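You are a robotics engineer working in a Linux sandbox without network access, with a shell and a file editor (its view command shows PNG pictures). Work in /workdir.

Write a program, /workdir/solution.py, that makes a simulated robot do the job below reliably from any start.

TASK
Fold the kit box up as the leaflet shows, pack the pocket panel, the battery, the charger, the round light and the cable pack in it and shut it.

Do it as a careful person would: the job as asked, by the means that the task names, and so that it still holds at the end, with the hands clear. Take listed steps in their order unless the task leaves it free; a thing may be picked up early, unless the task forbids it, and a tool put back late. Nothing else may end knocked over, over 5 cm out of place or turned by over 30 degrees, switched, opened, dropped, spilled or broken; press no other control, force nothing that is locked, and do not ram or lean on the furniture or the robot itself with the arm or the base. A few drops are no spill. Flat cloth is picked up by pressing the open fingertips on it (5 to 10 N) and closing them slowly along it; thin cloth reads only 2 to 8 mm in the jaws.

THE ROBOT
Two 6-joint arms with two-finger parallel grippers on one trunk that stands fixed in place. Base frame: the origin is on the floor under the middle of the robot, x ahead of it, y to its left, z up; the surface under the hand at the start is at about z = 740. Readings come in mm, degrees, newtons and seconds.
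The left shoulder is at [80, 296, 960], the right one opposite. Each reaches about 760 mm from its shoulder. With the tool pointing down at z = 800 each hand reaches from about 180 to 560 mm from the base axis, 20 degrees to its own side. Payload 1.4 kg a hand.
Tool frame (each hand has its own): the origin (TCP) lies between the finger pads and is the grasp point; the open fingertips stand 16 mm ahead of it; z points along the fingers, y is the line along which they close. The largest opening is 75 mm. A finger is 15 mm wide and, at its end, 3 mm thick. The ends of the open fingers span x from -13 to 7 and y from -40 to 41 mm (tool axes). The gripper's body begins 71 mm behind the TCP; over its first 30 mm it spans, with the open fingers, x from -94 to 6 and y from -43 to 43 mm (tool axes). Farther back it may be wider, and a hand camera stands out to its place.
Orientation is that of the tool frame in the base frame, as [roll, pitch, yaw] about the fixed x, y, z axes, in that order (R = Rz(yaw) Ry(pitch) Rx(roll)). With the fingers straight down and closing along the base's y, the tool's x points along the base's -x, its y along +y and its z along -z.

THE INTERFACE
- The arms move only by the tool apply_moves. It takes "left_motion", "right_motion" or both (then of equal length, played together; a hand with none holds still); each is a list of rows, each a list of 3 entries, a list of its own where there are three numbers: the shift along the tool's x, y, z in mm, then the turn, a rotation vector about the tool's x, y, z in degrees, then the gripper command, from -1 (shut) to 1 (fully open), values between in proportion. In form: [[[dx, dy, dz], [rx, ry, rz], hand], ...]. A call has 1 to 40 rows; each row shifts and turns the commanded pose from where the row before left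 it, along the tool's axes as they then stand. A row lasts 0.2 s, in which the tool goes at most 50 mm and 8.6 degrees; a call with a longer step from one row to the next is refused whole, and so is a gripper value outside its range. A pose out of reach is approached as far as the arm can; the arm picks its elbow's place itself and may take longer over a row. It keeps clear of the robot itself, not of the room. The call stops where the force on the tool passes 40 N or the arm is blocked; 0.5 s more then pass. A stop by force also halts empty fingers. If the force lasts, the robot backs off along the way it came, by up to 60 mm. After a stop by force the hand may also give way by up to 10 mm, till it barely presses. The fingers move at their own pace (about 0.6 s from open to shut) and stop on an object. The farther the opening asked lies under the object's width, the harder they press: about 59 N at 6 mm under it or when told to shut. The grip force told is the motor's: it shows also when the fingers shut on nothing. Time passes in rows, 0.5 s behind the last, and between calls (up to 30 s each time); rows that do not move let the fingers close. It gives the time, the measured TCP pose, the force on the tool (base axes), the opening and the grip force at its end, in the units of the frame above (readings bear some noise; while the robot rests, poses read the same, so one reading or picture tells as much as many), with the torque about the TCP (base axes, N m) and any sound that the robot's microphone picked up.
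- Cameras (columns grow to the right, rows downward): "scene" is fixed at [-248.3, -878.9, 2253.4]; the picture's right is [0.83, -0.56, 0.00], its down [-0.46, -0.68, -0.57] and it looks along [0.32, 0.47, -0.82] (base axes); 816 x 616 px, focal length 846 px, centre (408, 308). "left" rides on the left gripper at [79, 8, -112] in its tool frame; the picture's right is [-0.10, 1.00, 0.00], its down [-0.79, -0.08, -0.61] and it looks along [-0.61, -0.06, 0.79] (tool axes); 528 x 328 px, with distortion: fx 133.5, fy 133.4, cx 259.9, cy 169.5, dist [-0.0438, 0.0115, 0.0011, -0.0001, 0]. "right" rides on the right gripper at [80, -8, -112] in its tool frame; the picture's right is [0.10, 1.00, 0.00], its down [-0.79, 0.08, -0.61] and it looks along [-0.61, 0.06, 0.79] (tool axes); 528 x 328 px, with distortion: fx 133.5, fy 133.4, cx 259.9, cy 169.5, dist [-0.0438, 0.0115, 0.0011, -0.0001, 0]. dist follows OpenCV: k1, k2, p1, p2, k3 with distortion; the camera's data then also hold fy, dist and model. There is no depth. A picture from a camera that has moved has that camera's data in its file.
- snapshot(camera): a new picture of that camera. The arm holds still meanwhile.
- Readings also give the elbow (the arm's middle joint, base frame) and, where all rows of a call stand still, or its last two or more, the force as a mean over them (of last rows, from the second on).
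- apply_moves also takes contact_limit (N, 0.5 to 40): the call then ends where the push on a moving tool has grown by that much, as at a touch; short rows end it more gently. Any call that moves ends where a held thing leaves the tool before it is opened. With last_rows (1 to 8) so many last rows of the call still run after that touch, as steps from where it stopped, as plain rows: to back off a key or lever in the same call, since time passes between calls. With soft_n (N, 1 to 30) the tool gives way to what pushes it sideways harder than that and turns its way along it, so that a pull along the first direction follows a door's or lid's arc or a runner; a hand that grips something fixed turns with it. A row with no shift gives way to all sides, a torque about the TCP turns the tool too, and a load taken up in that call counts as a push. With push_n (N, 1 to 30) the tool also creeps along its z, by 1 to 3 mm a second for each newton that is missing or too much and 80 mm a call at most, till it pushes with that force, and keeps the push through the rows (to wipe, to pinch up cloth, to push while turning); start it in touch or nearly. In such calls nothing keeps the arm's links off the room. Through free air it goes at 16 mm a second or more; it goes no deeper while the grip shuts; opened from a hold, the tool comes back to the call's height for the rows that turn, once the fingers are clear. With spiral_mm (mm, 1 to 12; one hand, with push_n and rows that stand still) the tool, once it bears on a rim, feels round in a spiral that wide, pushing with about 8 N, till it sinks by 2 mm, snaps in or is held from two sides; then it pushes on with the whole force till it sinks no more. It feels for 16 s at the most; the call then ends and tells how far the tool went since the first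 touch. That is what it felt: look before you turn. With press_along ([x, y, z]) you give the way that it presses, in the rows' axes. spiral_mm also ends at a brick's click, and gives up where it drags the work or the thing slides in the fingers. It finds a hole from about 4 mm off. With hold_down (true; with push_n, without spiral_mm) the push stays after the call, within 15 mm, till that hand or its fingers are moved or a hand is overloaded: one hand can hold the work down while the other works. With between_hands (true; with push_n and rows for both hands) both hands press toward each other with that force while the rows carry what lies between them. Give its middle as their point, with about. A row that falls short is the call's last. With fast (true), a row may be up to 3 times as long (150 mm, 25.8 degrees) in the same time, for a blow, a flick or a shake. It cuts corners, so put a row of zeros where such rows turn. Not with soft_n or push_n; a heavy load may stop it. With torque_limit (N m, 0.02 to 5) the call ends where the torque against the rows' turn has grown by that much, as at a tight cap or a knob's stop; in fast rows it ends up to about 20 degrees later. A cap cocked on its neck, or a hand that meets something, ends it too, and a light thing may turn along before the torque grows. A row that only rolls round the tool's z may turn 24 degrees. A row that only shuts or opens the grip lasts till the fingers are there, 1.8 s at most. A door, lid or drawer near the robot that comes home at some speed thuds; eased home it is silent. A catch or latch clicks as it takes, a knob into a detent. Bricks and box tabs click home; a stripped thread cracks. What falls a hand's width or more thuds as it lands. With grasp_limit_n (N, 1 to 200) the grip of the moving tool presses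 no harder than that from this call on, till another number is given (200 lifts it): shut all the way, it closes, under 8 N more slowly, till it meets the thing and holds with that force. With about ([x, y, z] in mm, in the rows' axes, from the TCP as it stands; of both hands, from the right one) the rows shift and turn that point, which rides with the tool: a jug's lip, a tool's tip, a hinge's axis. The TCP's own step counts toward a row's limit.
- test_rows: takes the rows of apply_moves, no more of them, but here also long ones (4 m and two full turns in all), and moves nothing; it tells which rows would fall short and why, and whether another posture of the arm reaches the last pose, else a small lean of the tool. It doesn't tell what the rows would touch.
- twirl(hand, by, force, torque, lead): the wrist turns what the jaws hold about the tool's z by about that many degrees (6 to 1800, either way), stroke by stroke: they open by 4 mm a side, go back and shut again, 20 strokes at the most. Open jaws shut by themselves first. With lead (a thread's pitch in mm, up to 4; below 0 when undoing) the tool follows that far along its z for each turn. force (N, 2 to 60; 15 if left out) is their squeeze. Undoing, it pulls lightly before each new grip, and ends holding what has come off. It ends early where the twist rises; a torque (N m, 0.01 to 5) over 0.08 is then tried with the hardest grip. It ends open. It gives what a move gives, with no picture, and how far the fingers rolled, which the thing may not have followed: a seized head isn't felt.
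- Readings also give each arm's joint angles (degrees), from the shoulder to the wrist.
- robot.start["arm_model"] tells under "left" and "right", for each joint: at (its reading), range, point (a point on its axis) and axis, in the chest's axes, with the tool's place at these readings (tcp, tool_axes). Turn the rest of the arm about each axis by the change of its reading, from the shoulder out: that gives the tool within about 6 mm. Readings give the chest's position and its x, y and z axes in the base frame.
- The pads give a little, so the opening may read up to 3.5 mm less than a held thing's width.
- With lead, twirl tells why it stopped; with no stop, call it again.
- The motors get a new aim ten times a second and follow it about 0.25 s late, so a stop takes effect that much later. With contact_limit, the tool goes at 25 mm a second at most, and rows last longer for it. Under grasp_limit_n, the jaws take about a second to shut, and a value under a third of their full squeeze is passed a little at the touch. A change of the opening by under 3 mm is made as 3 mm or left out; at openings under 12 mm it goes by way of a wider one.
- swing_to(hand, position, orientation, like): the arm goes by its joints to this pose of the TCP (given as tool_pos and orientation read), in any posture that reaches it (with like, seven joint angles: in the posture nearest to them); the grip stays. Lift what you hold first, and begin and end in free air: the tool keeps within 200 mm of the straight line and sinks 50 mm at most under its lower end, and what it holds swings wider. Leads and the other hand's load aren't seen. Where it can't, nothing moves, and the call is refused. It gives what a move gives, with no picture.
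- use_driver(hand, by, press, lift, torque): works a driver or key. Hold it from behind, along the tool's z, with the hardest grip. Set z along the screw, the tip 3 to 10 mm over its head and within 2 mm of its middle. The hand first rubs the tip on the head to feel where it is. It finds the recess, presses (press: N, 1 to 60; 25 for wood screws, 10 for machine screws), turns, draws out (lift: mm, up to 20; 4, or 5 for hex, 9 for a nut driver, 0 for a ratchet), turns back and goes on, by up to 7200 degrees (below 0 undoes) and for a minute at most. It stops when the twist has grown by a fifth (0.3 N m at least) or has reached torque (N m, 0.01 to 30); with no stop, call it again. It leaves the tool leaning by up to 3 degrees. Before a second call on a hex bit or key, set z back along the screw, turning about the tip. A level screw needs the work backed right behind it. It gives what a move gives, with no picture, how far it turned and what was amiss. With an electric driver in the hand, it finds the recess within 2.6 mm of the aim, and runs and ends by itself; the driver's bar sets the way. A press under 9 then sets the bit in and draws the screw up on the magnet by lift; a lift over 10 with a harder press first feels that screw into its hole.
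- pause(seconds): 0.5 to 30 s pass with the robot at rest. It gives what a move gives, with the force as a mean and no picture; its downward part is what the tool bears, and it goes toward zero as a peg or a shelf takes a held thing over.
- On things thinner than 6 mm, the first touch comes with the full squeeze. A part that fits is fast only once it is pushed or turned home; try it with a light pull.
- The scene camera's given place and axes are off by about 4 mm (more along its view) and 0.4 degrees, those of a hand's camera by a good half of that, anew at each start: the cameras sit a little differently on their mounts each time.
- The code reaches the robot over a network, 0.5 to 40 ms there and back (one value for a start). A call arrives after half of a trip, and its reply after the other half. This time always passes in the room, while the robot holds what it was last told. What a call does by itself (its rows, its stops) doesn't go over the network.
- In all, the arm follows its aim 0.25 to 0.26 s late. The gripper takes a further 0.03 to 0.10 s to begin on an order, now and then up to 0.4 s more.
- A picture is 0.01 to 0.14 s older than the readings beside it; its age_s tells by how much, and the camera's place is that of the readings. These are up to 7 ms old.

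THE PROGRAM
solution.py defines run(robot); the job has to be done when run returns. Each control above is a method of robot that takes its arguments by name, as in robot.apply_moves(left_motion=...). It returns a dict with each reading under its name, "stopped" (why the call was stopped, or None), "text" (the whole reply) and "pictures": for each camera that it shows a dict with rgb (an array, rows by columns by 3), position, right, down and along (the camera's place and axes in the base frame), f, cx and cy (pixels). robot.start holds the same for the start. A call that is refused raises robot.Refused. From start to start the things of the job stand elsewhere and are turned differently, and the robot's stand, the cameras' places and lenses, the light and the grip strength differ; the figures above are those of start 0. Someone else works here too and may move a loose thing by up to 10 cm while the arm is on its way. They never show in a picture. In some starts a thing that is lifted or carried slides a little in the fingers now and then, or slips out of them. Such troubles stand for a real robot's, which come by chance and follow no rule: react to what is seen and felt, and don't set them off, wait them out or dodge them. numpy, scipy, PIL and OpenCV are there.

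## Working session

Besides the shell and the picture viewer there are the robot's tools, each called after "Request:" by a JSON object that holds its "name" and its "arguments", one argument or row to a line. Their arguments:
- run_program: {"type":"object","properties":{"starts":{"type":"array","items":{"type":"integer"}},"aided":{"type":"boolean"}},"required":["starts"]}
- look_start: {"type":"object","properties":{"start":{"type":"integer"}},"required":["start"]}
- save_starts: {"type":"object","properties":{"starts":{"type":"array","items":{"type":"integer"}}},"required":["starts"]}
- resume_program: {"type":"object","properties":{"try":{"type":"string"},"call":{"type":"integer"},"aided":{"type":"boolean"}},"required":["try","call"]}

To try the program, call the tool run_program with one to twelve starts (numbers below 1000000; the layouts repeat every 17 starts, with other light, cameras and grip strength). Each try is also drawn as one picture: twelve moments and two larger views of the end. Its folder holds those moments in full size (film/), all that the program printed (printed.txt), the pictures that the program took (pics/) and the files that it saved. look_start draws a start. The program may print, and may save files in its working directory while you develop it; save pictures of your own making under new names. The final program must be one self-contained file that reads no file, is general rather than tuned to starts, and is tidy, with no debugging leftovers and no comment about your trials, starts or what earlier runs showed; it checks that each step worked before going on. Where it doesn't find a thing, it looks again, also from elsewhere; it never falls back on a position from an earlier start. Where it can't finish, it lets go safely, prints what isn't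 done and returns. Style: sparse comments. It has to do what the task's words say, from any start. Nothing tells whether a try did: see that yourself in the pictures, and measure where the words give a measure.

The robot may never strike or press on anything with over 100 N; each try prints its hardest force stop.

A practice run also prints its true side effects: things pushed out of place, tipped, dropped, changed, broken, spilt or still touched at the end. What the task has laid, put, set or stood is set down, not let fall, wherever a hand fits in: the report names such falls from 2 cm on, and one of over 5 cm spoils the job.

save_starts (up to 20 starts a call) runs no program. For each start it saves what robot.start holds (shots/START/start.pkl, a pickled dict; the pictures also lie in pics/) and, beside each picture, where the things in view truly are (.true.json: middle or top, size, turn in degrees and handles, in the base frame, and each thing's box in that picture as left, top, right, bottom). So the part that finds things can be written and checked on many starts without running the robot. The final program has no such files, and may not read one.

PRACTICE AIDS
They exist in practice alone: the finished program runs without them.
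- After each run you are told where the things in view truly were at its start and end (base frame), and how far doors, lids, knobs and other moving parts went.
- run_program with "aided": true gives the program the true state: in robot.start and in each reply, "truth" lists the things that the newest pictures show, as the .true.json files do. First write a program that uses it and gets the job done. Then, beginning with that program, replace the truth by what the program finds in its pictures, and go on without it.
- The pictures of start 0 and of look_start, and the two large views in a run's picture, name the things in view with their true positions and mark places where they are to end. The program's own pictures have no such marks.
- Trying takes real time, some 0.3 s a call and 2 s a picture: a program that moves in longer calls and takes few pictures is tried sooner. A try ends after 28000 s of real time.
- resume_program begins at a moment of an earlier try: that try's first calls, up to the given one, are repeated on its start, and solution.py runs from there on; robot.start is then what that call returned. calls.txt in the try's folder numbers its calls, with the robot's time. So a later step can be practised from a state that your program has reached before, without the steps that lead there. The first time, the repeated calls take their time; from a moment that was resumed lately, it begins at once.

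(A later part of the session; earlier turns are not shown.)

```bash
cd /workdir && cat src/fold.py src/pack.py src/top.py
```

```text
AWKWARD = 8.0


class Folder(Worker):
    def end_holds(self, goal):
        """For each hand the best place for a fingertip at an end of the blank, and what they cost."""
        box, ends, total = self.world.box(), {}, 0
        for name, hand, alongs in zip(('front', 'flap'), HANDS[::1 if box[1, 1] > 0 else -1],
                                      ((-85, -25, 0, 25, 85), (-65, -30, 0, 30, 65))):
            ways = [Lift(name, *way) for way in product(alongs, (-1, 1), (0, -12, 12))]
            for way in ways if self.world.fold(name) > 45 else ():
                way.length = CARD / 2
            stations = stack([stack([way.finger(0, 8).raised(rise).within(T) for T in (box, goal) for rise in (0, 60)]
                                    + [way.finger(0, 0, 3).within(T) for T in (box, goal)]) for way in ways])
            costs = hardship(self.world, hand, stations, self.things())[0] + shortfall(stations.place[..., 0] - self.table_edge, 20)
            costs = costs.max(1) + [abs(way.hinge[0]) / 60 + way.cost for way in ways]
            if self.world.fold('side+') + self.world.fold('side-') > 45:
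                costs += [8 * (abs(way.hinge[0]) > 70) for way in ways]
            ends[hand], total = ways[costs.argmin()], total + costs.min()
        return total, ends

    def slide(self, goal):
        """Shift the blank between a fingertip at each of its ends."""
        def move(poses, step, *fingers, rise=0):
            self.move({hand: [way.finger(0, *f).within(frame(None, rise * EZ) @ T) for T in poses for f in fingers]
                       for hand, way in ends.items()}, step)

        _, ends = self.end_holds(goal)
        self.travel({hand: way.finger(0, 10).raised(70).within(self.world.box()) for hand, way in ends.items()})
        if self.look() > 15:
            raise Failed('the box has moved')
        box = self.world.box()
        move([box], 14, (7,), rise=5)
        move([box], 3, (7,), (7, 0, -3))
        for hand, way in ends.items():
            way.floor = self.arms.miss(hand)[2] + 0.7
        self.note('ends', [(c.tag, float(round(c.floor, 1))) for c in ends.values()])  # DEV
        move([box], 3, (0,), (0, 3))
        move([between(box, goal, t) for t in np.linspace(0, 1, 5)], 10, (0, 3))
        self.note('slid', *[self.arms.miss(h) for h in HANDS])  # DEV
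        self.move({hand: [way.finger(0, beyond).raised(rise).within(goal) for beyond, rise in ((0, 1), (7, 6), (10, 70))]
                   for hand, way in ends.items()})
        self.world.put_box(goal)
        self.world.loosen(10, 2)
        self.look(cameras=(*HANDS, 'scene'))

    def free_places(self):
        """Poses to which the box can be slid without meeting anything, and where the table bears it."""
        box, things = self.world.box(), cKDTree(self.things())
        facing = np.sign(box[1, 1])
        x, y, yaw = np.mgrid[250:461:14, -70:211:28, -32:33:8].reshape(3, -1)
        poses = frame(rz(yaw + 90 - 90 * facing), np.c_[x, facing * y, 0 * x + TABLE])
        rim = np.vstack([apply(T, RIMS[name]) for name, T in panel_poses(self.world.x[World.FOLDS]).items()])

        def room(T):
            points = apply(T, rim)
            return min(things.query(points, distance_upper_bound=20)[0].min(), (points[rim[:, 2] > 40, 0] - 162).min(initial=20))

        least = min(room(box) - 1, 6)
        return [T for T in poses if apply(T, [(0, 0, 0), (0, -230, 0)])[:, 0].min() > self.table_edge + 85
                and room(T) > 12 and all(room(between(box, T, t)) > least for t in (0.15, 0.35, 0.55, 0.8))]

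    def good_places(self, stages):
        """Poses of the box, in the order of how far the hands get there with the folds of these stages."""
        world, poses = deepcopy(self.world), [self.world.box(), *self.free_places()]
        merit = np.array([10.0] + [-np.dot(gap(poses[0], T), (0.02, 0.1)) for T in poses[1:]])
        alive = np.arange(len(poses))
        for stage in stages:
            worst = np.zeros(len(alive))
            for name in stage if len(alive) else ():
                ways = [way for way in ways_to_fold(world, name) if way.cost < 3]
                stations = stack([stack(way.sketch()) for way in ways])
                stations = stack([stations.within(poses[i]) for i in alive])
                costs = [hardship(world, hand, stations, self.things())[0].max(2) + [way.cost for way in ways] for hand in HANDS]
                costs = np.min(costs, (0, 2))
                merit[alive] += np.maximum(2 * AWKWARD - costs, 0)
                worst = np.maximum(worst, costs)
            for name in stage:
                world.expect(name, 90, 1)
            alive = alive[worst < 1.5 * AWKWARD]
            alive = alive[np.argsort(-merit[alive])[:80]]
        return [poses[i] for i in np.argsort(-merit) if merit[i] > 0]

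    def lift_edge(self, crease):
        """Work a flat panel's edge off the table by friction until the fingertip fits under it."""
        finger = crease.finger
        miss = self.work(*map(crease.above, (12, 4, 0)), finger(0, 3, 0, -3), step=14)
        self.note('down', miss)  # DEV
        crease.floor = miss[2]
        miss = self.work(finger(0, 0, 9, -1.5), finger(0, 0, 9, -1), *[crease.pry(angle, 9) for angle in (2, 5, 8)])
        self.note('pry1', miss)  # DEV
        if miss @ crease.out < -10:
            raise Failed('the finger slipped over the edge')
        miss = self.work(finger(3, 0, 6), finger(2), finger(2, 2), finger(0, 2, 0, -2), finger(0, 2, 0, -2),
                         finger(0, 0, 8, -2), finger(0, 0, 8, -1), *[crease.pry(angle, 8.5) for angle in (2, 6, 12, 20, 28)])
        self.note('pry2', miss)  # DEV
        if miss @ crease.out < -10:
            raise Failed('the finger slipped over the edge')
        seat = crease.SEAT
        self.work(finger(seat + 5, 0, 5, 1), finger(seat, 0, 1), finger(seat, 4), finger(seat, 4, overlap=5.5))
        self.note('rel')  # DEV
        miss = self.work(*[crease.bend(angle) for angle in (seat, seat, 15, 22, 30, 45)], step=6)
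        self.note('45', miss)  # DEV
        if miss @ crease.out < -14:
            raise Failed('the finger slipped over the edge')

    def fold_flat(self, way):
        """Raise a panel, and bend it so far over that it springs back to upright."""
        (most, seconds), now = OVERFOLD[way.name[:4]], self.world.fold(way.name)
        if now < 20:
            self.lift_edge(way)
        else:
            self.work(way.above(8), way.bend(now - 12).but(force=0 * EZ), step=12)
        miss = self.work(*[way.bend(angle) for angle in (*np.linspace(max(55, now + 10), most - 12, 8), most)], step=10)
        self.note('over', miss)  # DEV
        station = way.bend(most)
        for _ in range(round(seconds / 1.5)):
            ahead = miss @ unit(station.force)
            station = station.but(force=unit(station.force) * np.clip(0.88 * np.linalg.norm(station.force) - 0.7 * ahead, 3, 14))
            miss = self.work(*[station] * 5)
            self.note('held', round(ahead, 1), station.force)  # DEV
        back = [way.bend(most - by) for by in (6, 14, 24, 38)]
        self.work(*[s.but(force=s.force * share) for s, share in zip(back, (0.4, 0.2, 0, 0))],
                  way.finger(set_after(most), -8, opening=55), way.finger(set_after(most) - 25, -2, opening=60), step=10)
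        self.world.expect(way.name, set_after(most) + 2, 6)
        for ear in way.moving[1:]:
            self.world.expect(ear, -12, 8)

    def fold_ear(self, way):
        rest, now = set_after(way.last), self.world.fold(way.name)
        miss = self.work(way.beside().raised(20), way.beside(), way.push(now, 0.5),
                         *[way.push(angle, 2) for angle in np.linspace(now + 20, way.last - 8, 8)], hold_force=14)
        last = way.push(way.last, 1.5)
        self.note('ear', miss)  # DEV
        for _ in range(round(OVERFOLD[way.name[:4]][1] / 1.5)):
            ahead = self.work(*[last] * 5, hold_force=14) @ unit(last.force)
            last = last.but(force=unit(last.force) * np.clip(np.linalg.norm(last.force) - 0.25 * ahead, 0.3, 4))
            self.note('held', round(ahead, 1), last.force)  # DEV
        self.work(*map(way.push, np.linspace(way.last - 15, rest - 5, 4)), way.push(rest - 5, gap=8), step=12, hold_force=12)
        self.world.expect(way.name, rest, 5)

    def fold_front(self, way):
        """Raise the front wall, roll the inner wall over the ears, and press its tabs into their slots."""
        self.lift_edge(way)
        miss = self.work(*[way.bend(angle) for angle in (55, 65, 75, 85, 95, 105)], step=12)
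        self.note('up', miss)  # DEV
        self.work(way.finger(90, -10, 0, 1.5, 0, 40), way.finger(70, -6, opening=60), way.finger(45, 0, opening=60),
                  way.shove(60, 0).raised(35), way.shove(35, 0).but(place=way.place(35, 130)), way.shove(35, 0), step=15)
        self.note('behind')  # DEV
        miss = self.work(*[way.shove(a, 3.3) for a in (60, 75, 90, 100)], *[way.roll(a) for a in (40, 55, 70, 90)], step=12)
        self.note('roll90', miss)  # DEV
        down = [way.roll(a) for a in (105, 120, 135, 148)]
        miss = self.work(*[s.but(force=s.force * (1, 0, 1) + (0, -3, 0)) for s in down], step=6)
        self.note('roll148', miss)  # DEV
        self.work(way.clasp(8, 28, -10), *[way.pinch(8)] * 6, step=4)
        self.note('squeezed')  # DEV
        self.seat_tabs(way)
        for name in ('front', 'top', 'inner', 'side+', 'side-', 'fear+', 'fear-'):
            self.world.expect(name, 90, 1)

    def seat_tabs(self, way):
        """Stroke the inner wall down in a light grip, then press on its top, till the tabs have clicked."""
        self.arms.heard, top = '', Station((way.hinge[0], 85, 57 + way.floor), way.R, 0)
        for _ in range(3):
            self.work(way.astride(15), *[way.astride(15)] * 2, step=15)
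            self.work(*[way.pinch(15)] * 8, *[way.pinch(13, 24)] * 3, grasp_limit_n=8)
            self.note('stroked')  # DEV
            self.work(*[way.astride(10)] * 3, way.astride(72), *[top.raised(15)] * 2, top.raised(3), top,
                      *[top.but(force=-22 * EZ)] * 3, top, top.raised(15), step=15, hold_force=20, grasp_limit_n=200)
            self.note('pressed')  # DEV
            if 'click' in self.arms.heard:
                return
            self.work(*[way.astride(72)] * 3)
        raise Failed('the tabs did not click into their slots')

    def fold_back(self, way):
        """Bring the back wall upright; left alone, it sinks back half-way with the lid."""
        self.lift_edge(way)
        miss = self.work(*map(way.bend, (60, 75, 90, 100)), step=15)
        self.note('100', miss)  # DEV
        self.arms.wait(6)
        self.work(*[way.bend(angle).but(force=0 * EZ) for angle in (85, 70, 55)], way.finger(50, 15), way.finger(45, 40), step=15)
        self.world.expect('back', 37, 5)
        self.world.expect('lid', 10, 5)

    def fold_lid(self, way):
        """Push the lid over till its wings are between the walls, tuck its flap in and press it level."""
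        pusher, tucker, box = self.hand, OTHER[self.hand], self.world.box()
        tucks = [Tuck(*tuck) for tuck in product((-30, 0, 30), (-1, 1), (0, -15, 15, -30, 30))]
        costs = hardship(self.world, tucker, stack([stack(tuck.sketch()) for tuck in tucks]).within(box), self.leaflet)[0]
        tuck = tucks[np.argmin(costs.max(1) + [tuck.cost for tuck in tucks])]
        rising = [way.push(way.back + t * (90 - way.back), way.lid + t * 5, t * 4.5) for t in np.linspace(0, 1, 5)]
        miss = self.work(*rising, way.push(90, max(30, way.lid), 4.5), way.push(90, 50, 4), way.push(90, 50, 4, drag=-2), hold_force=18)
        self.note('50', miss)  # DEV
        up, self.hold = self.hold.raised(8), None
        self.move({tucker: [up.raised(-8), up, up.but(place=up.place + 50 * box[:3, 1])]})
        self.move({tucker: [tuck.push(90, 66, 60, gap=45).within(box)]}, 25)
        self.work(way.push(90, 66, 3.5))
        self.world.expect('back', 89, 2)
        self.world.expect('lid', 63, 5)
        self.world.loosen(4, 1)
        self.look(['lid'])
        lid, flap, box = self.world.fold('lid'), self.world.fold('flap'), self.world.box()
        self.move({tucker: [tuck.push(90, lid, flap, gap=12).within(box), tuck.push(90, lid, flap, 0.5).within(box)]}, 8)
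        steps = ((89, 68, 80, 2.5, 3.5), (89, 68, 97, 4, 3.5), (88, 69, 113, 5.5, 3.5), (88, 74, 113, 5.5, 4),
                 (88, 79, 113, 5.5, 5), (88, 80, 95, 1, 4))
        self.move({tucker: [tuck.push(*step[:4]).within(box) for step in steps],
                   pusher: [way.push(90, lid, push, drag=force / 3).within(box) for _, lid, _, force, push in steps]}, 4)
        self.note('tucked', self.arms.miss(tucker), self.arms.miss(pusher))  # DEV
        free = tuck.push(88, 80, 90, gap=14)
        self.move({tucker: [free.within(box), free.raised(35).within(box)],
                   pusher: [way.push(90, 80).within(box), way.push(90, 78, gap=30).within(box)]})
        self.move({tucker: [s.within(box) for s in (tuck.press(45), tuck.press(25, 1), tuck.press(0, 2))]}, 8)
        self.note('pressed', self.arms.miss(tucker))  # DEV
        self.move({tucker: [tuck.press(45).within(box)]})
        for name, angle, spread in (('back', 88, 2), ('lid', 92, 4), ('flap', 88, 3)):
            self.world.expect(name, angle, spread)


# x, y and the direction of its width for each item in the box, with room for the fingers between them.
SLOTS = {'pocket panel': (-26, -50, 90), 'battery': (50, 30, 0), 'charger': (-51, 24, 0),
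         'round light': (57, -36, 90), 'cable pack': (0, 22, 0)}
SQUEEZE = 30.0


def grips(name):
    """Stations in the item's frame that take it, each with the item's width there and a cost."""
    width, length, _ = ITEMS[name]
    turns = range(0, 360, 30 if width == length else 90 if length < 62 else 180)
    return [(Station((0, 0, 4.5 + abs(lean) / 8), rz(turn + 90) @ ry(lean) @ DOWN, 75),
             length if turn % 180 else width, abs(lean) / 8 + (turn % 180 > 0) * (length - width) / 15)
            for turn in turns for lean in (0, -12, 12, -24, 24)]


class Packer(Folder):
    def slot(self, name, turn=0):
        x, y, yaw = SLOTS[name]
        return self.world.box() @ frame(rz(yaw + turn), (x, y, CARD))

    def lies_inside(self, name):
        """Clear of where the lid's wings and flap come down."""
        if name not in self.items:
            return False
        x, y, _ = apply(inv(self.world.box()) @ self.items[name], item_outline(name)).T
        return abs(x).max() < 89 and y.min() > -92 and y.max() < 74

    def sight(self, hand, name, near, reach, floor=None):
        """Where this hand's camera shows an item within reach of a place, or None."""
        if floor is None:
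            floor = CARD * (abs(apply(inv(self.world.box()), near)[:2]).max() < 100)
        area = self.table_top & (np.linalg.norm((MAP - near)[..., :2], axis=-1) < reach)
        pose = find_item(self.world, [self.arms.picture(hand)], self.table_colours, name, area, floor)
        self.note('sight', None if pose is None else np.r_[pose[:3, 3], atan2d(pose[1, 0], pose[0, 0])], self.arms.robot.item(name))  # DEV
        return pose

    def seek(self, name):
        self.items.pop(name, None)
        self.find_items(self.look_around(), [name])
        if name not in self.items:
            raise Failed(f'the {name} is not to be seen')

    def choose_grip(self, name, pose):
        """The cost of the best way to pack an item, its hand, its grip and width, and the turn in the slot."""
        stations, widths, costs = zip(*grips(name))
        turns = range(0, 360, 30 if ITEMS[name][0] == ITEMS[name][1] else 180)
        taking = stack([stack([s, s.raised(50)]) for s in stations]).within(pose)
        leaving = stack([stack([s.but(opening=width + 4).raised(by) for by in (0, 30, 70)]) for s, width in zip(stations, widths)])
        leaving, plans = stack([leaving.within(self.slot(name, turn)) for turn in turns]), []
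        for hand in HANDS:
            left = hardship(self.world, hand, leaving, np.vstack([self.leaflet, card_points(self.world)]), spare=9)[0].max(2)
            total = hardship(self.world, hand, taking, self.obstacles(), spare=6)[0].max(1) + costs + left
            turn, i = np.unravel_index(total.argmin(), total.shape)
            plans.append((total.min(), hand, stations[i], widths[i], turns[turn]))
        return min(plans, key=lambda plan: plan[0])

    def draw_nearer(self, name, pose):
        """Drag an item under the shut fingertips to where it can be taken."""
        points, (turns, tilts) = self.obstacles(), leanings((0, 15, 25, 35, 45))
        tree, hand, plans = cKDTree(points), HANDS[int(pose[1, 3] < 0)], []
        touch = Station(apply(pose, ITEMS[name][2] * EZ), turns, 0)
        for heading, far in product(range(0, 360, 30), (40, 80, 120)):
            shift = rz(heading) @ EX * far
            trail = apply(pose, item_points(name)) + np.linspace(0.3 * shift, shift, 6)[:, None]
            if tree.query(trail)[0].min() > 8 and trail[..., 0].min() > self.table_edge + 10:
                costs = np.max([hardship(self.world, hand, touch.but(place=touch.place + by), points)[0]
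                                for by in (30 * EZ, 0, shift)], 0) + tilts / 20
                later = self.choose_grip(name, frame(None, 0.85 * shift) @ pose)[0]
                plans.append((costs.min() + min(later, 30 + later / 100) + far / 100, turns[costs.argmin()], shift))
        cost, R, shift = min(plans, key=lambda plan: plan[0], default=(np.inf, None, None))
        print('DRAG', hand, round(cost, 1), shift)  # DEV
        if cost > 60:
            raise Failed(f'the {name} is out of reach')
        self.hand, touch = hand, touch.but(R=R)
        self.travel({hand: touch.raised(30), OTHER[hand]: REST[OTHER[hand]]})
        seen = self.sight(hand, name, pose[:3, 3], 40)
        touch = touch.but(place=apply(pose if seen is None else seen, ITEMS[name][2] * EZ))
        self.move({hand: [touch.raised(6), touch, touch.but(force=-4 * EZ)]}, 8)
        touch = touch.but(place=touch.place + self.arms.miss(hand), force=2.5 * unit(shift) - 5 * EZ)
        self.note('touch', self.arms.miss(hand))  # DEV
        end = touch.but(place=touch.place + shift)
        self.move({hand: [touch, end, end.raised(0), end.raised(45)]}, 8)
        self.items[name] = frame(None, shift) @ pose

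    def take(self, name):
        """Pick an item up. Gives the grip and the turn in the slot, or None if it has to be looked at anew."""
        pose = self.items.pop(name)
        cost, self.hand, grip, width, turn = self.choose_grip(name, pose)
        print('GRIP', name, self.hand, round(cost, 1), width, grip.place[2])  # DEV
        if cost > 25:
            return self.draw_nearer(name, pose)
        hand, planned = self.hand, grip.within(pose)
        self.travel({hand: planned.raised(50), OTHER[hand]: REST[OTHER[hand]]})
        seen = self.sight(hand, name, pose[:3, 3], 140)
        if seen is None:
            return None
        like = np.arange(0, 360, 1 if ITEMS[name][0] == ITEMS[name][1] else 180)
        seen = min(seen @ frame(rz(like)), key=lambda T: gap(T, pose)[1])
        if np.max(np.divide(gap(seen, pose), (20, 12))) > 1:
            self.items[name] = seen
            return None
        around = grip.within(seen)
        self.move({hand: [around.raised(40), around.raised(20), around, around]}, 10)
        self.note('around', self.arms.miss(hand))  # DEV
        if self.arms.miss(hand)[2] > 7:
            raise Failed(f'a finger came down on the {name}')
        shut = around.but(opening=0)
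        self.move({hand: [shut] * 6 + [shut.raised(8), shut.raised(35)]}, grasp_limit_n=SQUEEZE)
        self.note('lifted', self.arms.miss(hand))  # DEV
        if self.arms.width(hand) < 10:
            raise Failed(f'the {name} is not in the hand')
        return grip, turn

    def stow(self, name, grip, turn):
        hand, grip = self.hand, grip.but(opening=0)
        self.travel({hand: grip.raised(70).within(self.slot(name, turn))}, apply(inv(grip.pose()), item_points(name)))
        self.world.loosen(1, 0.3)
        if self.look() > 15:
            return self.stow(name, grip, turn)
        held = self.arms.pose(hand) @ inv(grip.pose())
        seen = self.sight(hand, name, held[:3, 3], 50, held[2, 3] - TABLE)
        if seen is not None:
            along = unit(np.cross(grip.R[:, 1], EZ))
            slid = np.clip(apply(inv(held), seen[:3, 3]) @ along, -30, 30)
            print('slid', round(slid, 1))  # DEV
            grip = grip.but(place=grip.place - along * slid * (abs(slid) > 3))
        down = grip.within(self.slot(name, turn))
        self.move({hand: [down.raised(66), down.raised(24)]}, 14)
        miss = self.arms.miss(hand)
        down = down.but(place=down.place - np.clip(miss, -5, 5))
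        self.move({hand: [down.raised(22), down.raised(4), down, down.but(force=-3 * EZ)]}, 6)
        self.note('down', miss, self.arms.miss(hand))  # DEV
        down = down.raised(max(self.arms.miss(hand)[2] - 1, 0)).but(opening=self.arms.width(hand) + 8)
        self.move({hand: [down] * 5 + [down.raised(20), down.raised(70), *[down.raised(70).but(opening=75)] * 2]}, grasp_limit_n=200)
        seen = self.sight(hand, name, down.place, 60)
        if seen is not None:
            self.items[name] = seen

    def pack(self, name):
        for _ in range(10):
            try:
                if name not in self.items:
                    self.seek(name)
                if self.lies_inside(name) and gap(self.items[name], self.slot(name))[0] < 14:
                    return
                held = self.take(name)
                if held:
                    self.stow(name, *held)
            except Failed as trouble:
                print(f'Packing the {name}: {trouble}.')
                self.let_go()
        if not self.lies_inside(name):
            raise Failed(f'the {name} could not be packed')


STAGES = (('side+', 'side-'), ('fear+', 'fear-', 'bear+', 'bear-'), ('front',), ('wing+', 'wing-'), ('flap',), ('back',))
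# The least angle at which a fold that is let go counts as made.
ENOUGH = {'side': 82, 'fear': 72, 'bear': 80, 'fron': 85, 'wing': 84, 'flap': 45, 'back': 22, 'lid': 86}


class Job(Packer):
    def unfolded(self, stage):
        return [name for name in stage if self.world.fold(name) < ENOUGH[name[:4]]]

    def plan(self, names):
        plans = []
        for name in names:
            plans.append(self.choose(name))
            if plans[-1][0] < AWKWARD:
                break
        return min(plans, key=lambda plan: plan[0])

    def relocate(self, names, later):
        """Slide the box to where one of these folds and many later ones are easy. False if it is best left."""
        trial, best = copy(self), (45, self.world.box())
        trial.world = deepcopy(self.world)
        for pose in islice((T for T in self.good_places([names, *later]) if self.end_holds(T)[0] < 25), 8):
            trial.world.put_box(pose)
            best = min(best, (trial.plan(names)[0], pose), key=lambda pair: pair[0])
            if best[0] < AWKWARD:
                break
        print('PLACE', round(best[0]), np.r_[best[1][:2, 3], atan2d(best[1][1, 0], best[1][0, 0])].round())  # DEV
        if np.dot(gap(self.world.box(), best[1]), (1, 3)) < 6:
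            return False
        self.slide(best[1])
        return True

    def fold_next(self, names, later):
        if self.world.x[World.FOLDS].max() < 10:
            self.relocate(names, later)
        plan = self.plan(names)
        for _ in range(3):
            movable = self.world.fold('flap') < 10 and not 10 < self.world.fold('front') < 85
            if plan[0] > 1.5 * AWKWARD and movable and self.relocate(names, later):
                plan = self.plan(names)
            else:
                break
        if plan[0] > 45:
            raise Failed('the hands find no room')
        way = self.prepare(plan)
        {Lift: self.fold_flat, Sweep: self.fold_ear, Roll: self.fold_front, Rear: self.fold_back, Shut: self.fold_lid}[type(way)](way)
        self.withdraw()
        self.look([way.name])
        self.mark(way.name)  # DEV

    def fold(self, stage, later=()):
        for _ in range(2 * len(stage) + 2):
            names = self.unfolded(stage)
            if not names:
                return
            try:
                self.fold_next(names, later)
            except Failed as trouble:
                print(f'Folding {", ".join(names)}: {trouble}.')
                self.let_go()
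                self.travel(mirrored(VIEWS[0]))
                self.look(names, (*HANDS, 'scene'))
        if self.unfolded(stage):
            raise Failed('a fold does not hold')

    def do(self):
        if self.table_top is None:  # DEV
            self.survey()
            self.mark('cal')  # DEV
        for k, stage in enumerate(STAGES):
            self.fold(stage, STAGES[k + 1:])
        for name in ITEMS:
            self.pack(name)
            self.mark(name)  # DEV
        self.fold(['lid'])
        self.travel(REST)
```

```bash
cd /workdir && cat src/est.py src/see.py
```

```text
def small(v):
    return frame(rot(v[3:6]), v[:3])


def camera_mount(hand):
    s = SIDE[hand]
    right, along = unit([-0.0973 * s, 0.9953, 0]), unit([-0.6091, -0.05955 * s, 0.7908])
    return frame(np.array([right, np.cross(along, right), along]).T, (79.5, 7.85 * s, -112))


class Picture:
    def __init__(self, camera, data, q=None):
        self.camera, self.q = camera, q
        self.rgb = cv2.GaussianBlur(data['rgb'].astype('f4'), (0, 0), 0.6)
        u, _, v = np.linalg.svd(np.array([data['right'], data['down'], data['along']]).T)
        self.given = frame(u @ v, data['position'])
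        self.focal = np.array([data['f'], data.get('fy', data['f'])])
        self.centre = np.array([data['cx'], data['cy']]) - 0.5
        self.dist = np.array(data.get('dist', np.zeros(5)), float)
        self.card_or_table = (warmth(self.rgb) > 0.17).astype('f4') - (warmth(self.rgb) < -0.05)

    def project(self, X):
        z = np.maximum(X[..., 2], 1e-3)
        x, y = X[..., 0] / z, X[..., 1] / z
        k1, k2, p1, p2, k3 = self.dist
        r = np.minimum(x * x + y * y, 9)
        d = 1 + r * (k1 + r * (k2 + r * k3))
        bent = [x * d + 2 * p1 * x * y + p2 * (r + 2 * x * x), y * d + p1 * (r + 2 * y * y) + 2 * p2 * x * y]
        return np.stack(bent, -1) * self.focal + self.centre

    def rays(self, pixels):
        X = np.concatenate([(pixels - self.centre) / self.focal, np.ones(pixels.shape[:-1] + (1,))], -1)
        for _ in range(8 if self.dist.any() else 0):
            X[..., :2] += 0.8 * (pixels - self.project(X)) / self.focal
        return X / np.linalg.norm(X, axis=-1, keepdims=True)

    def shows(self, pixels, border=3):
        return ((pixels > border) & (pixels < np.array(self.rgb.shape[1::-1]) - 1 - border)).all(-1)

    def sample(self, pixels):
        return cv2.remap(self.rgb, pixels.astype('f4'), None, cv2.INTER_LINEAR)


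def warmth(rgb):
    return (rgb[..., 0] - rgb[..., 2]) / (rgb[..., 0] + rgb[..., 2] + 10)


class World:
    """A Kalman filter over the errors of both arms and all cameras, the box's pose and its folds."""
    ARM = {'left': slice(0, 28), 'right': slice(28, 56)}
    SCENE, BOX, FOLDS = slice(56, 62), slice(62, 68), slice(68, 82)
    # joint offsets, play, sag, the arm's foot, the camera's mount
    PLAY = np.array([0.15, 0.04, 0.04, 0.08, 0.12, 0.2])
    ARM_SPREAD = np.r_[1.5, 1.5, 1.5, 3, 3, 3, PLAY, 0.08, 0.1, 0.3, 0.5, 6, 6, 6, 1, 1, 1, 3, 2, 3, 0.3, 0.3, 0.3]
    SAG = np.array([0.03, 0.05, 0.35, 0.8])
    MASSES = np.array([1.47, 0.98, 0.47, 1.1])

    def __init__(self):
        self.x = np.zeros(82)
        spread = np.r_[self.ARM_SPREAD, self.ARM_SPREAD, 4, 4, 9, 0.35, 0.35, 0.35, np.zeros(20)]
        self.P = np.diag(spread ** 2 + 1e-6)

    def arm_errors(self, hand, q, x=None):
        """What the joints truly stand beyond their readings, and how the arm's foot is displaced."""
        e = (self.x if x is None else x)[self.ARM[hand]]
        T, points, axes = chain(hand, q)
        gripper = T[..., None, :3, :] @ (-44, 0, -105, 1)
        centres = np.concatenate([(points[..., 1:3, :] + points[..., 2:4, :]) / 2, points[..., 4:5, :], gripper], -2)
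        beyond = np.zeros_like(q) + e[:6] + e[6:12]
        for j in range(1, 5):
            lever = self.MASSES[j - 1:] @ (centres[..., j - 1:, :] - points[..., j:j + 1, :])
            torque = 9.81e-3 * (lever[..., 0] * axes[..., j, 1] - lever[..., 1] * axes[..., j, 0])
            beyond[..., j] += (self.SAG[j - 1] + e[11 + j]) * torque
        foot = frame(None, (60, 300 * SIDE[hand], 960))
        return beyond, foot @ small(e[16:22]) @ inv(foot)

    def tool(self, hand, q, x=None):
        beyond, foot = self.arm_errors(hand, q, x)
        return foot @ fk(hand, q + beyond)

    def joints_for(self, hand, T):
        """The readings at which the tool truly is at T."""
        q = ik(hand, T)
        for _ in range(2):
            beyond, foot = self.arm_errors(hand, q)
            q = ik(hand, inv(foot) @ T) - beyond
        return q

    def camera(self, pic, x=None):
        x = self.x if x is None else x
        if pic.camera == 'scene':
            return pic.given @ small(x[self.SCENE])
        return self.tool(pic.camera, pic.q, x) @ small(x[self.ARM[pic.camera]][22:]) @ camera_mount(pic.camera)

    def box(self, x=None):
        b = (self.x if x is None else x)[self.BOX]
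        return frame(rz(b[5]) @ rot((b[3], b[4], 0)), b[:3] + (0, 0, TABLE))

    def put_box(self, pose):
        self.x[self.BOX][[0, 1, 5]] = *pose[:2, 3], atan2d(pose[1, 0], pose[0, 0])

    def fold(self, name):
        return self.x[self.FOLDS][CREASES.index(name)]

    def reset(self, index, value, spread):
        index = np.arange(82)[index]
        self.x[index] = value
        self.P[index, :] = 0
        self.P[:, index] = 0
        self.P[index, index] = np.square(spread) + 1e-6

    def expect(self, name, angle, spread):
        self.reset(self.FOLDS.start + CREASES.index(name), angle, spread)

    def loosen(self, shift, turn):
        self.P[self.BOX, self.BOX] += np.diag(np.square([shift, shift, 0, 0, 0, turn]))

    def forget_play(self, hand):
        start = self.ARM[hand].start
        self.reset(slice(start + 6, start + 12), 0, self.PLAY)

    def regain(self, pictures, unsure=()):
        """Where the box's silhouette is far off the pictures, search for its pose and for these folds anew."""
        views = [(pic, inv(self.camera(pic))) for pic in pictures]

        def score(x):
            return sum(coverage(pic, camera @ self.box(x), x[self.FOLDS]) for pic, camera in views)

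        def best_of(moves, margin):
            trials = [self.x + move for move in moves]
            scores = list(map(score, trials))
            if max(scores) <= score(self.x) + margin:
                return False
            self.x = trials[np.argmax(scores)]
            return True

        shifts = np.eye(82)[self.BOX][[0, 1, 5]] * [[1], [1], [0.3]]
        shifts = np.vstack([shifts, -shifts])
        if best_of(np.vstack([15 * shifts, 40 * shifts]), 0.04 * abs(score(self.x)) + 100):
            for size in (20, 10, 5, 2):
                while best_of(size * shifts, 5):
                    pass
            print('REGAIN pose', self.x[self.BOX])  # DEV
            self.loosen(8, 2.5)
        for name in unsure:
            turns = np.outer(np.arange(0, 121, 5) - self.fold(name), np.eye(82)[self.FOLDS][CREASES.index(name)])
            if best_of(turns[abs(turns.sum(1)) > 12], 0.008 * abs(score(self.x)) + 50):
                print('REGAIN', name, round(self.fold(name)))  # DEV
                self.expect(name, self.fold(name), 8)

    def view(self, pic):
        """The box in the camera's frame, and how that pose and the folds change with the state."""
        M = inv(self.camera(pic)) @ self.box()
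        G = np.zeros((20, 82))
        G[6:, self.FOLDS] = np.eye(14)
        for i in np.r_[self.ARM.get(pic.camera, self.SCENE), self.BOX]:
            x = self.x.copy()
            x[i] += 0.01
            D = inv(M) @ inv(self.camera(pic, x)) @ self.box(x)
            G[:6, i] = np.r_[D[:3, 3], np.degrees([D[2, 1], D[0, 2], D[1, 0]])] / 0.01
        return M, G

    def absorb(self, pic, reach=None):
        """Fit the box's outline to a picture. Gives the number of edge points that agree."""
        M, G = self.view(pic)
        S = G @ self.P @ G.T + 1e-8 * np.eye(20)
        fit = fit_outline(pic, M, self.x[self.FOLDS], S, reach)
        if fit is None:
            return 0
        pose, folds, information, pull, count = fit
        prior = self.x.copy()
        for _ in range(2):
            D = inv(M) @ pose
            miss = np.r_[D[:3, 3], rotvec(D[:3, :3]), folds - self.x[self.FOLDS]] + G @ (self.x - prior)
            gain = self.P @ G.T @ np.linalg.inv(np.eye(20) + information @ G @ self.P @ G.T)
            self.x = prior + gain @ (information @ miss + pull)
            P = self.P - gain @ information @ G @ self.P
            M, G = self.view(pic)
        self.P = (P + P.T) / 2
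        if pic.camera in HANDS:
            self.forget_play(pic.camera)
        return count


def coverage(pic, M, folds):
    """How many more pixels of card than of table lie within the box's silhouette."""
    mask = np.zeros(pic.rgb.shape[:2], 'u1')
    for name, T in panel_poses(folds).items():
        X = apply(M @ T, RIMS[name])
        if (X[:, 2] > 5).any():
            cv2.fillPoly(mask, [pic.project(X[X[:, 2] > 5]).round().astype('i4')], 1)
    return pic.card_or_table[mask > 0].sum()


def visible_edges(pic, M, folds):
    """Outline points that the camera sees: pixels, outward normals, what lies behind, and their derivatives."""
    local = panel_poses(folds)
    poses = np.array([M @ local[name] for name in NAMES])
    R, t = poses[EDGE_OWNER, :3, :3], poses[EDGE_OWNER, :3, 3]
    X = np.einsum('nij,nj->ni', R, EDGE_POINTS) + t
    out, up = np.einsum('nij,nj->ni', R, EDGE_NORMALS), R[:, :, 2]
    from_above, rim_seen = ((X + up * CARD / 2) * up).sum(1) < 0, (X * out).sum(1) < 0
    X = X + up * np.where(rim_seen, np.where(from_above, 1, CARD - 1), np.where(from_above, CARD, 0))[:, None]
    u = pic.project(X)
    keep = (X[:, 2] > 15) & pic.shows(u)
    X, u, out, up, from_above, owner = (a[keep] for a in (X, u, out, up, from_above, EDGE_OWNER))
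    along = pic.project(X + 0.3 * np.cross(up, out)) - u
    n = along[:, ::-1] * (-1, 1) * np.where(from_above, 1, -1)[:, None]
    n /= np.linalg.norm(n, axis=1, keepdims=True) + 1e-12
    behind, far = cast(poses, pic.rays(np.vstack([u + 1.5 * n, u + 3.5 * n, u - 0.5 * n])))
    behind, far = behind.reshape(3, -1), far.reshape(3, -1)
    seen = far.min(0) > np.linalg.norm(X, axis=1) - 6
    slope = np.stack([((pic.project(X + 0.1 * e) - u) * n).sum(1) * 10 for e in np.eye(3)], 1)
    J = np.zeros((len(X), 20))
    J[:, :3] = slope @ M[:3, :3]
    J[:, 3:6] = np.radians(np.cross(X - M[:3, 3], slope)) @ M[:3, :3]
    for k, name in enumerate(NAMES):
        own = owner == k
        while name != 'base':
            parent, point, axis, _ = PANELS[name]
            T = poses[NAMES.index(name)]
            J[own, 5 + NAMES.index(name)] = np.radians(np.cross(X[own] - apply(T, point), slope[own]) @ T[:3, :3] @ axis)
            name = parent
    return u[seen], n[seen], behind[:2].max(0)[seen], J[seen], owner[seen]


def find_edges(pic, u, n, reach):
    """Along each normal, the offset of the step from card to table, and whether there is one."""
    s = np.arange(-reach - 3, reach + 3.01, 0.5)
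    rgb = pic.sample(u[:, None] + s[None, :, None] * n[:, None])
    colour, warm = rgb[..., 0] - rgb[..., 2], warmth(rgb)
    step = (colour[:, 5:-7] - colour[:, 7:-5]) * ((warm[:, :-12] > 0.1) & (warm[:, 12:] < -0.05))
    best, top = step.argmax(1), step.max(1)
    near = abs(np.arange(step.shape[1]) - best[:, None]) < 4
    weight = np.clip(step - 0.6 * top[:, None], 0, None) * near
    return weight @ s[6:-6] / (weight.sum(1) + 1e-9), top > 6


def fit_outline(pic, M, folds, S, reach):
    prior = np.linalg.inv(S)
    d = np.zeros(20)
    for _ in range(12):
        u, n, behind, J, _ = visible_edges(pic, M @ small(d), folds + d[6:])
        u, n, J = u[behind < 0], n[behind < 0], J[behind < 0]
        if len(u) < 12:
            return None
        if reach is None:
            reach = np.clip(2.5 * np.percentile(np.sqrt(((J @ S) * J).sum(1)), 85), 4, 30)
        e, found = find_edges(pic, u, n, round(reach))
        J, e = J[found], e[found]
        move = np.zeros(20)
        for _ in range(8):
            w = 1 / (1 + ((e - J @ move) / max(0.5, reach / 5)) ** 2) ** 2 / 0.8 ** 2
            information = J.T @ (J * w[:, None])
            move = np.linalg.solve(information + prior, J.T @ (w * e) - prior @ d)
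        d += move
        if reach <= 2.5:
            break
        reach = max(2.5, reach * 0.7)
    count = int((abs(e - J @ move) < 0.8).sum())
    if count < max(12, 0.6 * len(e)):
        return None
    return M @ small(d), folds + d[6:], information, prior @ d, count


CELL = 4.0
MAP = np.stack(np.meshgrid(np.arange(60, 900, CELL), np.arange(-700, 700, CELL), [TABLE], indexing='ij'), -1)[:, :, 0]


def colours_at(world, pic, points):
    """What a picture shows at a sheet of points; black where they are out of its view."""
    X = apply(inv(world.camera(pic)), points)
    pixels = pic.project(X)
    return pic.sample(np.where((pic.shows(pixels, 1) & (X[..., 2] > 10))[..., None], pixels, -9))


def best_placing(evidence, stencil, yaws):
    """Where on the map a stencil, a function of x and y, agrees best with the evidence; and how well."""
    span = np.arange(-400, 401, CELL)
    square = np.stack(np.meshgrid(span, span, indexing='ij'), -1)
    best = (-np.inf,)
    for yaw in yaws:
        kernel = stencil(square @ rz(yaw)[:2, :2]).astype('f4')
        scores = cv2.filter2D(evidence.astype('f4'), -1, kernel, borderType=cv2.BORDER_CONSTANT) / abs(kernel).sum()
        cell = np.unravel_index(scores.argmax(), scores.shape)
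        best = max(best, (scores[cell], *MAP[cell][:2], yaw))
    return best


def blank_stencil():
    shape = np.zeros((1200, 1200), 'u1')
    for *_, outline in PANELS.values():
        cv2.fillPoly(shape, [np.round(outline[:, ::-1] + 600).astype('i4')], 1)
    shape = 2.0 * shape - cv2.dilate(shape, np.ones((61, 61), 'u1'))
    return lambda p: shape[tuple(np.moveaxis(p + 600, -1, 0).astype(int))]


def calibrate(pictures):
    """Find the flat blank, and with its outline the errors of the cameras and arms."""
    warm = np.array([warmth(colours_at(World(), pic, MAP)) for pic in pictures])
    card, table = (warm > 0.17).sum(0), (warm < -0.05).sum(0)
    score, x, y, yaw = best_placing((card - table) / (card + table + 1), blank_stencil(), range(-180, 180, 4))
    best = (0, None)
    for first in range(0, len(pictures), 3) if score > 0.4 else ():
        world, waiting = World(), pictures[first:] + pictures[:first]
        world.reset(World.BOX, (x, y, 0, 0, 0, yaw), (15, 15, 0, 0, 0, 3))
        for _ in range(2):
            waiting = [pic for pic in waiting if not world.absorb(pic)]
        best = max(best, (len(pictures) - len(waiting), world), key=lambda pair: pair[0])
        if best[0] > 0.8 * len(pictures):
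            break
    print('blank', round(score, 2), x, y, yaw, first, best[0], end=' ')  # DEV
    return best[1] if best[0] > 0.5 * len(pictures) else None


# Width, length and height.
ITEMS = {'pocket panel': (52, 110, 16), 'battery': (38, 68, 19), 'charger': (40, 56, 18),
         'round light': (48, 48, 18), 'cable pack': (36, 60, 18)}


def table_colour(world, pictures):
    rgb = np.array([colours_at(world, pic, MAP[60:180, 50:300]) for pic in pictures])
    return np.median(rgb[warmth(rgb) < -0.05], axis=0)


def classify(rgb, table):
    """Masks of what each colour may belong to, judged against the table's colour in the same camera."""
    r, light, b = np.moveaxis(np.log((rgb + 3) / (table + 3)), -1, 0)
    red, blue = r - light, b - light
    return {
        'table': (abs(red) < 0.08) & (abs(blue + 0.015) < 0.065) & (light > -0.9),
        'card': (abs(red - 0.35) < 0.07) & (abs(blue + 0.43) < 0.1),
        'paper': (abs(red - 0.2) < 0.06) & (abs(blue + 0.18) < 0.06) & (light > -0.2),
        'pocket panel': (blue - red > 0.1) & (blue > 0.08) & (abs(light + 0.65) < 0.55),
        'battery': (red < 0.08) & (red + blue < -0.3) & (blue < -0.2),
        'charger': (red > 0.46) & (blue < -0.55 * red),
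        'round light': (abs(red - 0.18) < 0.08) & (abs(blue + 0.29) < 0.09) & (light > 0.25),
        'cable pack': (red > 0.55) & (blue > -0.4 * red),
    }


def item_outline(name):
    width, length, _ = ITEMS[name]
    if width == length:
        return rz(np.arange(0, 360, 20)) @ EX * width / 2
    return np.array([(-1, -1, 0), (1, -1, 0), (1, 1, 0), (-1, 1, 0)]) * (width / 2, length / 2, 0)


def spot_item(world, pictures, tables, name, area, floor):
    """The cell of the area where the pictures agree on a patch of the item's colour and size, if any."""
    width, length, height = ITEMS[name]
    masks = [classify(colours_at(world, pic, MAP + (floor + height) * EZ), tables[pic.camera]) for pic in pictures]
    own, table, card = (np.sum([mask[kind] for mask in masks], 0) for kind in (name, 'table', 'card'))
    radius = CELL * np.hypot(*np.mgrid[-26:27, -26:27])
    core, ring = radius < width / 2, abs(radius - np.hypot(width, length) / 2 - 25) < 10
    scores = cv2.filter2D(own / np.maximum(own + table + card, 1), -1, core / core.sum() - 3 * ring / ring.sum())
    scores = scores * area * np.sqrt(cv2.blur(own.astype(float), (7, 7)))
    return MAP[np.unravel_index(scores.argmax(), scores.shape)] + floor * EZ if scores.max() > 0.1 else None


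def fit_item(evidence, eye, name):
    """How well the item's silhouette fits a millimetre map of its colour (up to 1), and at which pose."""
    def fit(yaw):
        top = item_outline(name) @ rz(yaw).T
        corners = np.vstack([top, top + (eye - top) * ITEMS[name][2] / eye[2]])[:, 1::-1] + 80
        kernel = cv2.fillConvexPoly(np.zeros((161, 161), 'f4'), cv2.convexHull((16 * corners).astype('i4')), 1, shift=4)
        _, score, _, (y, x) = cv2.minMaxLoc(cv2.matchTemplate(evidence, kernel / kernel.sum(), cv2.TM_CCORR))
        return score, yaw, (x - 45, y - 45, 0)

    _, yaw, _ = max(map(fit, range(0, 180, 10)))
    score, yaw, shift = max(map(fit, range(yaw - 6, yaw + 7)))
    return score, frame(rz(yaw), shift)


def find_item(world, pictures, tables, name, area, floor=0.0):
    """The pose of an item's underside, from the picture that shows it best; None if it is not in the area."""
    middle = spot_item(world, pictures, tables, name, area, floor)
    if middle is None:
        return None
    span, views = np.arange(-125.0, 126), []
    sheet = middle + np.stack(np.meshgrid(span, span, [ITEMS[name][2]], indexing='ij'), -1)[:, :, 0]
    for pic in pictures:
        masks, eye = classify(colours_at(world, pic, sheet), tables[pic.camera]), world.camera(pic)[:3, 3] - middle
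        own = cv2.morphologyEx(masks[name].astype('f4'), cv2.MORPH_CLOSE, np.ones((9, 9), 'u1'))
        evidence = cv2.GaussianBlur(own - ((masks['table'] | masks['card']) & (own == 0)), (0, 0), 1.5)
        clear = abs(evidence[75:-75, 75:-75]).mean() ** 3 * own[110:-110, 110:-110].mean()
        views.append((clear * pic.focal[0] * eye[2] / (eye @ eye), evidence, eye))
    score, pose = fit_item(*max(views, key=lambda view: view[0])[1:], name)
    print(name[:5], round(score, 2), end=' ')  # DEV
    return frame(None, middle) @ pose if score > 0.12 else None


def leaflet_stencil(p):
    x, y = p[..., 0], abs(p[..., 1])
    return 2.0 * ((x > 0) & (x < 20) & (y < 210)) - ((x > -24) & (x < 20) & (y < 250))


def find_surroundings(world, pictures, tables):
    """The part of the map that is table top, and points on the leaflet."""
    masks = [classify(colours_at(world, pic, MAP), tables[pic.camera]) for pic in pictures]
    table, card, paper = (np.sum([mask[kind] for mask in masks], 0) for kind in ('table', 'card', 'paper'))
    score, x, y, yaw = best_placing((paper - table - card) / (paper + table + card + 1), leaflet_stencil, range(-45, 46))
    print('leaflet', round(score, 2), x, y, yaw, end=' ')  # DEV
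    board = np.array([(0, across, up) for across in range(-210, 211, 14) for up in range(0, 301, 15)])
    top = table + card >= 2
    xs, ys = np.flatnonzero(top.mean(1) > 0.35), np.flatnonzero(top.mean(0) > 0.35)
    top[:] = False
    top[xs[0]:xs[-1] + 1, ys[0]:ys[-1] + 1] = True
    return top, apply(frame(rz(yaw) @ ry(21), (x, y, TABLE)), board) if score > 0.25 else None
```

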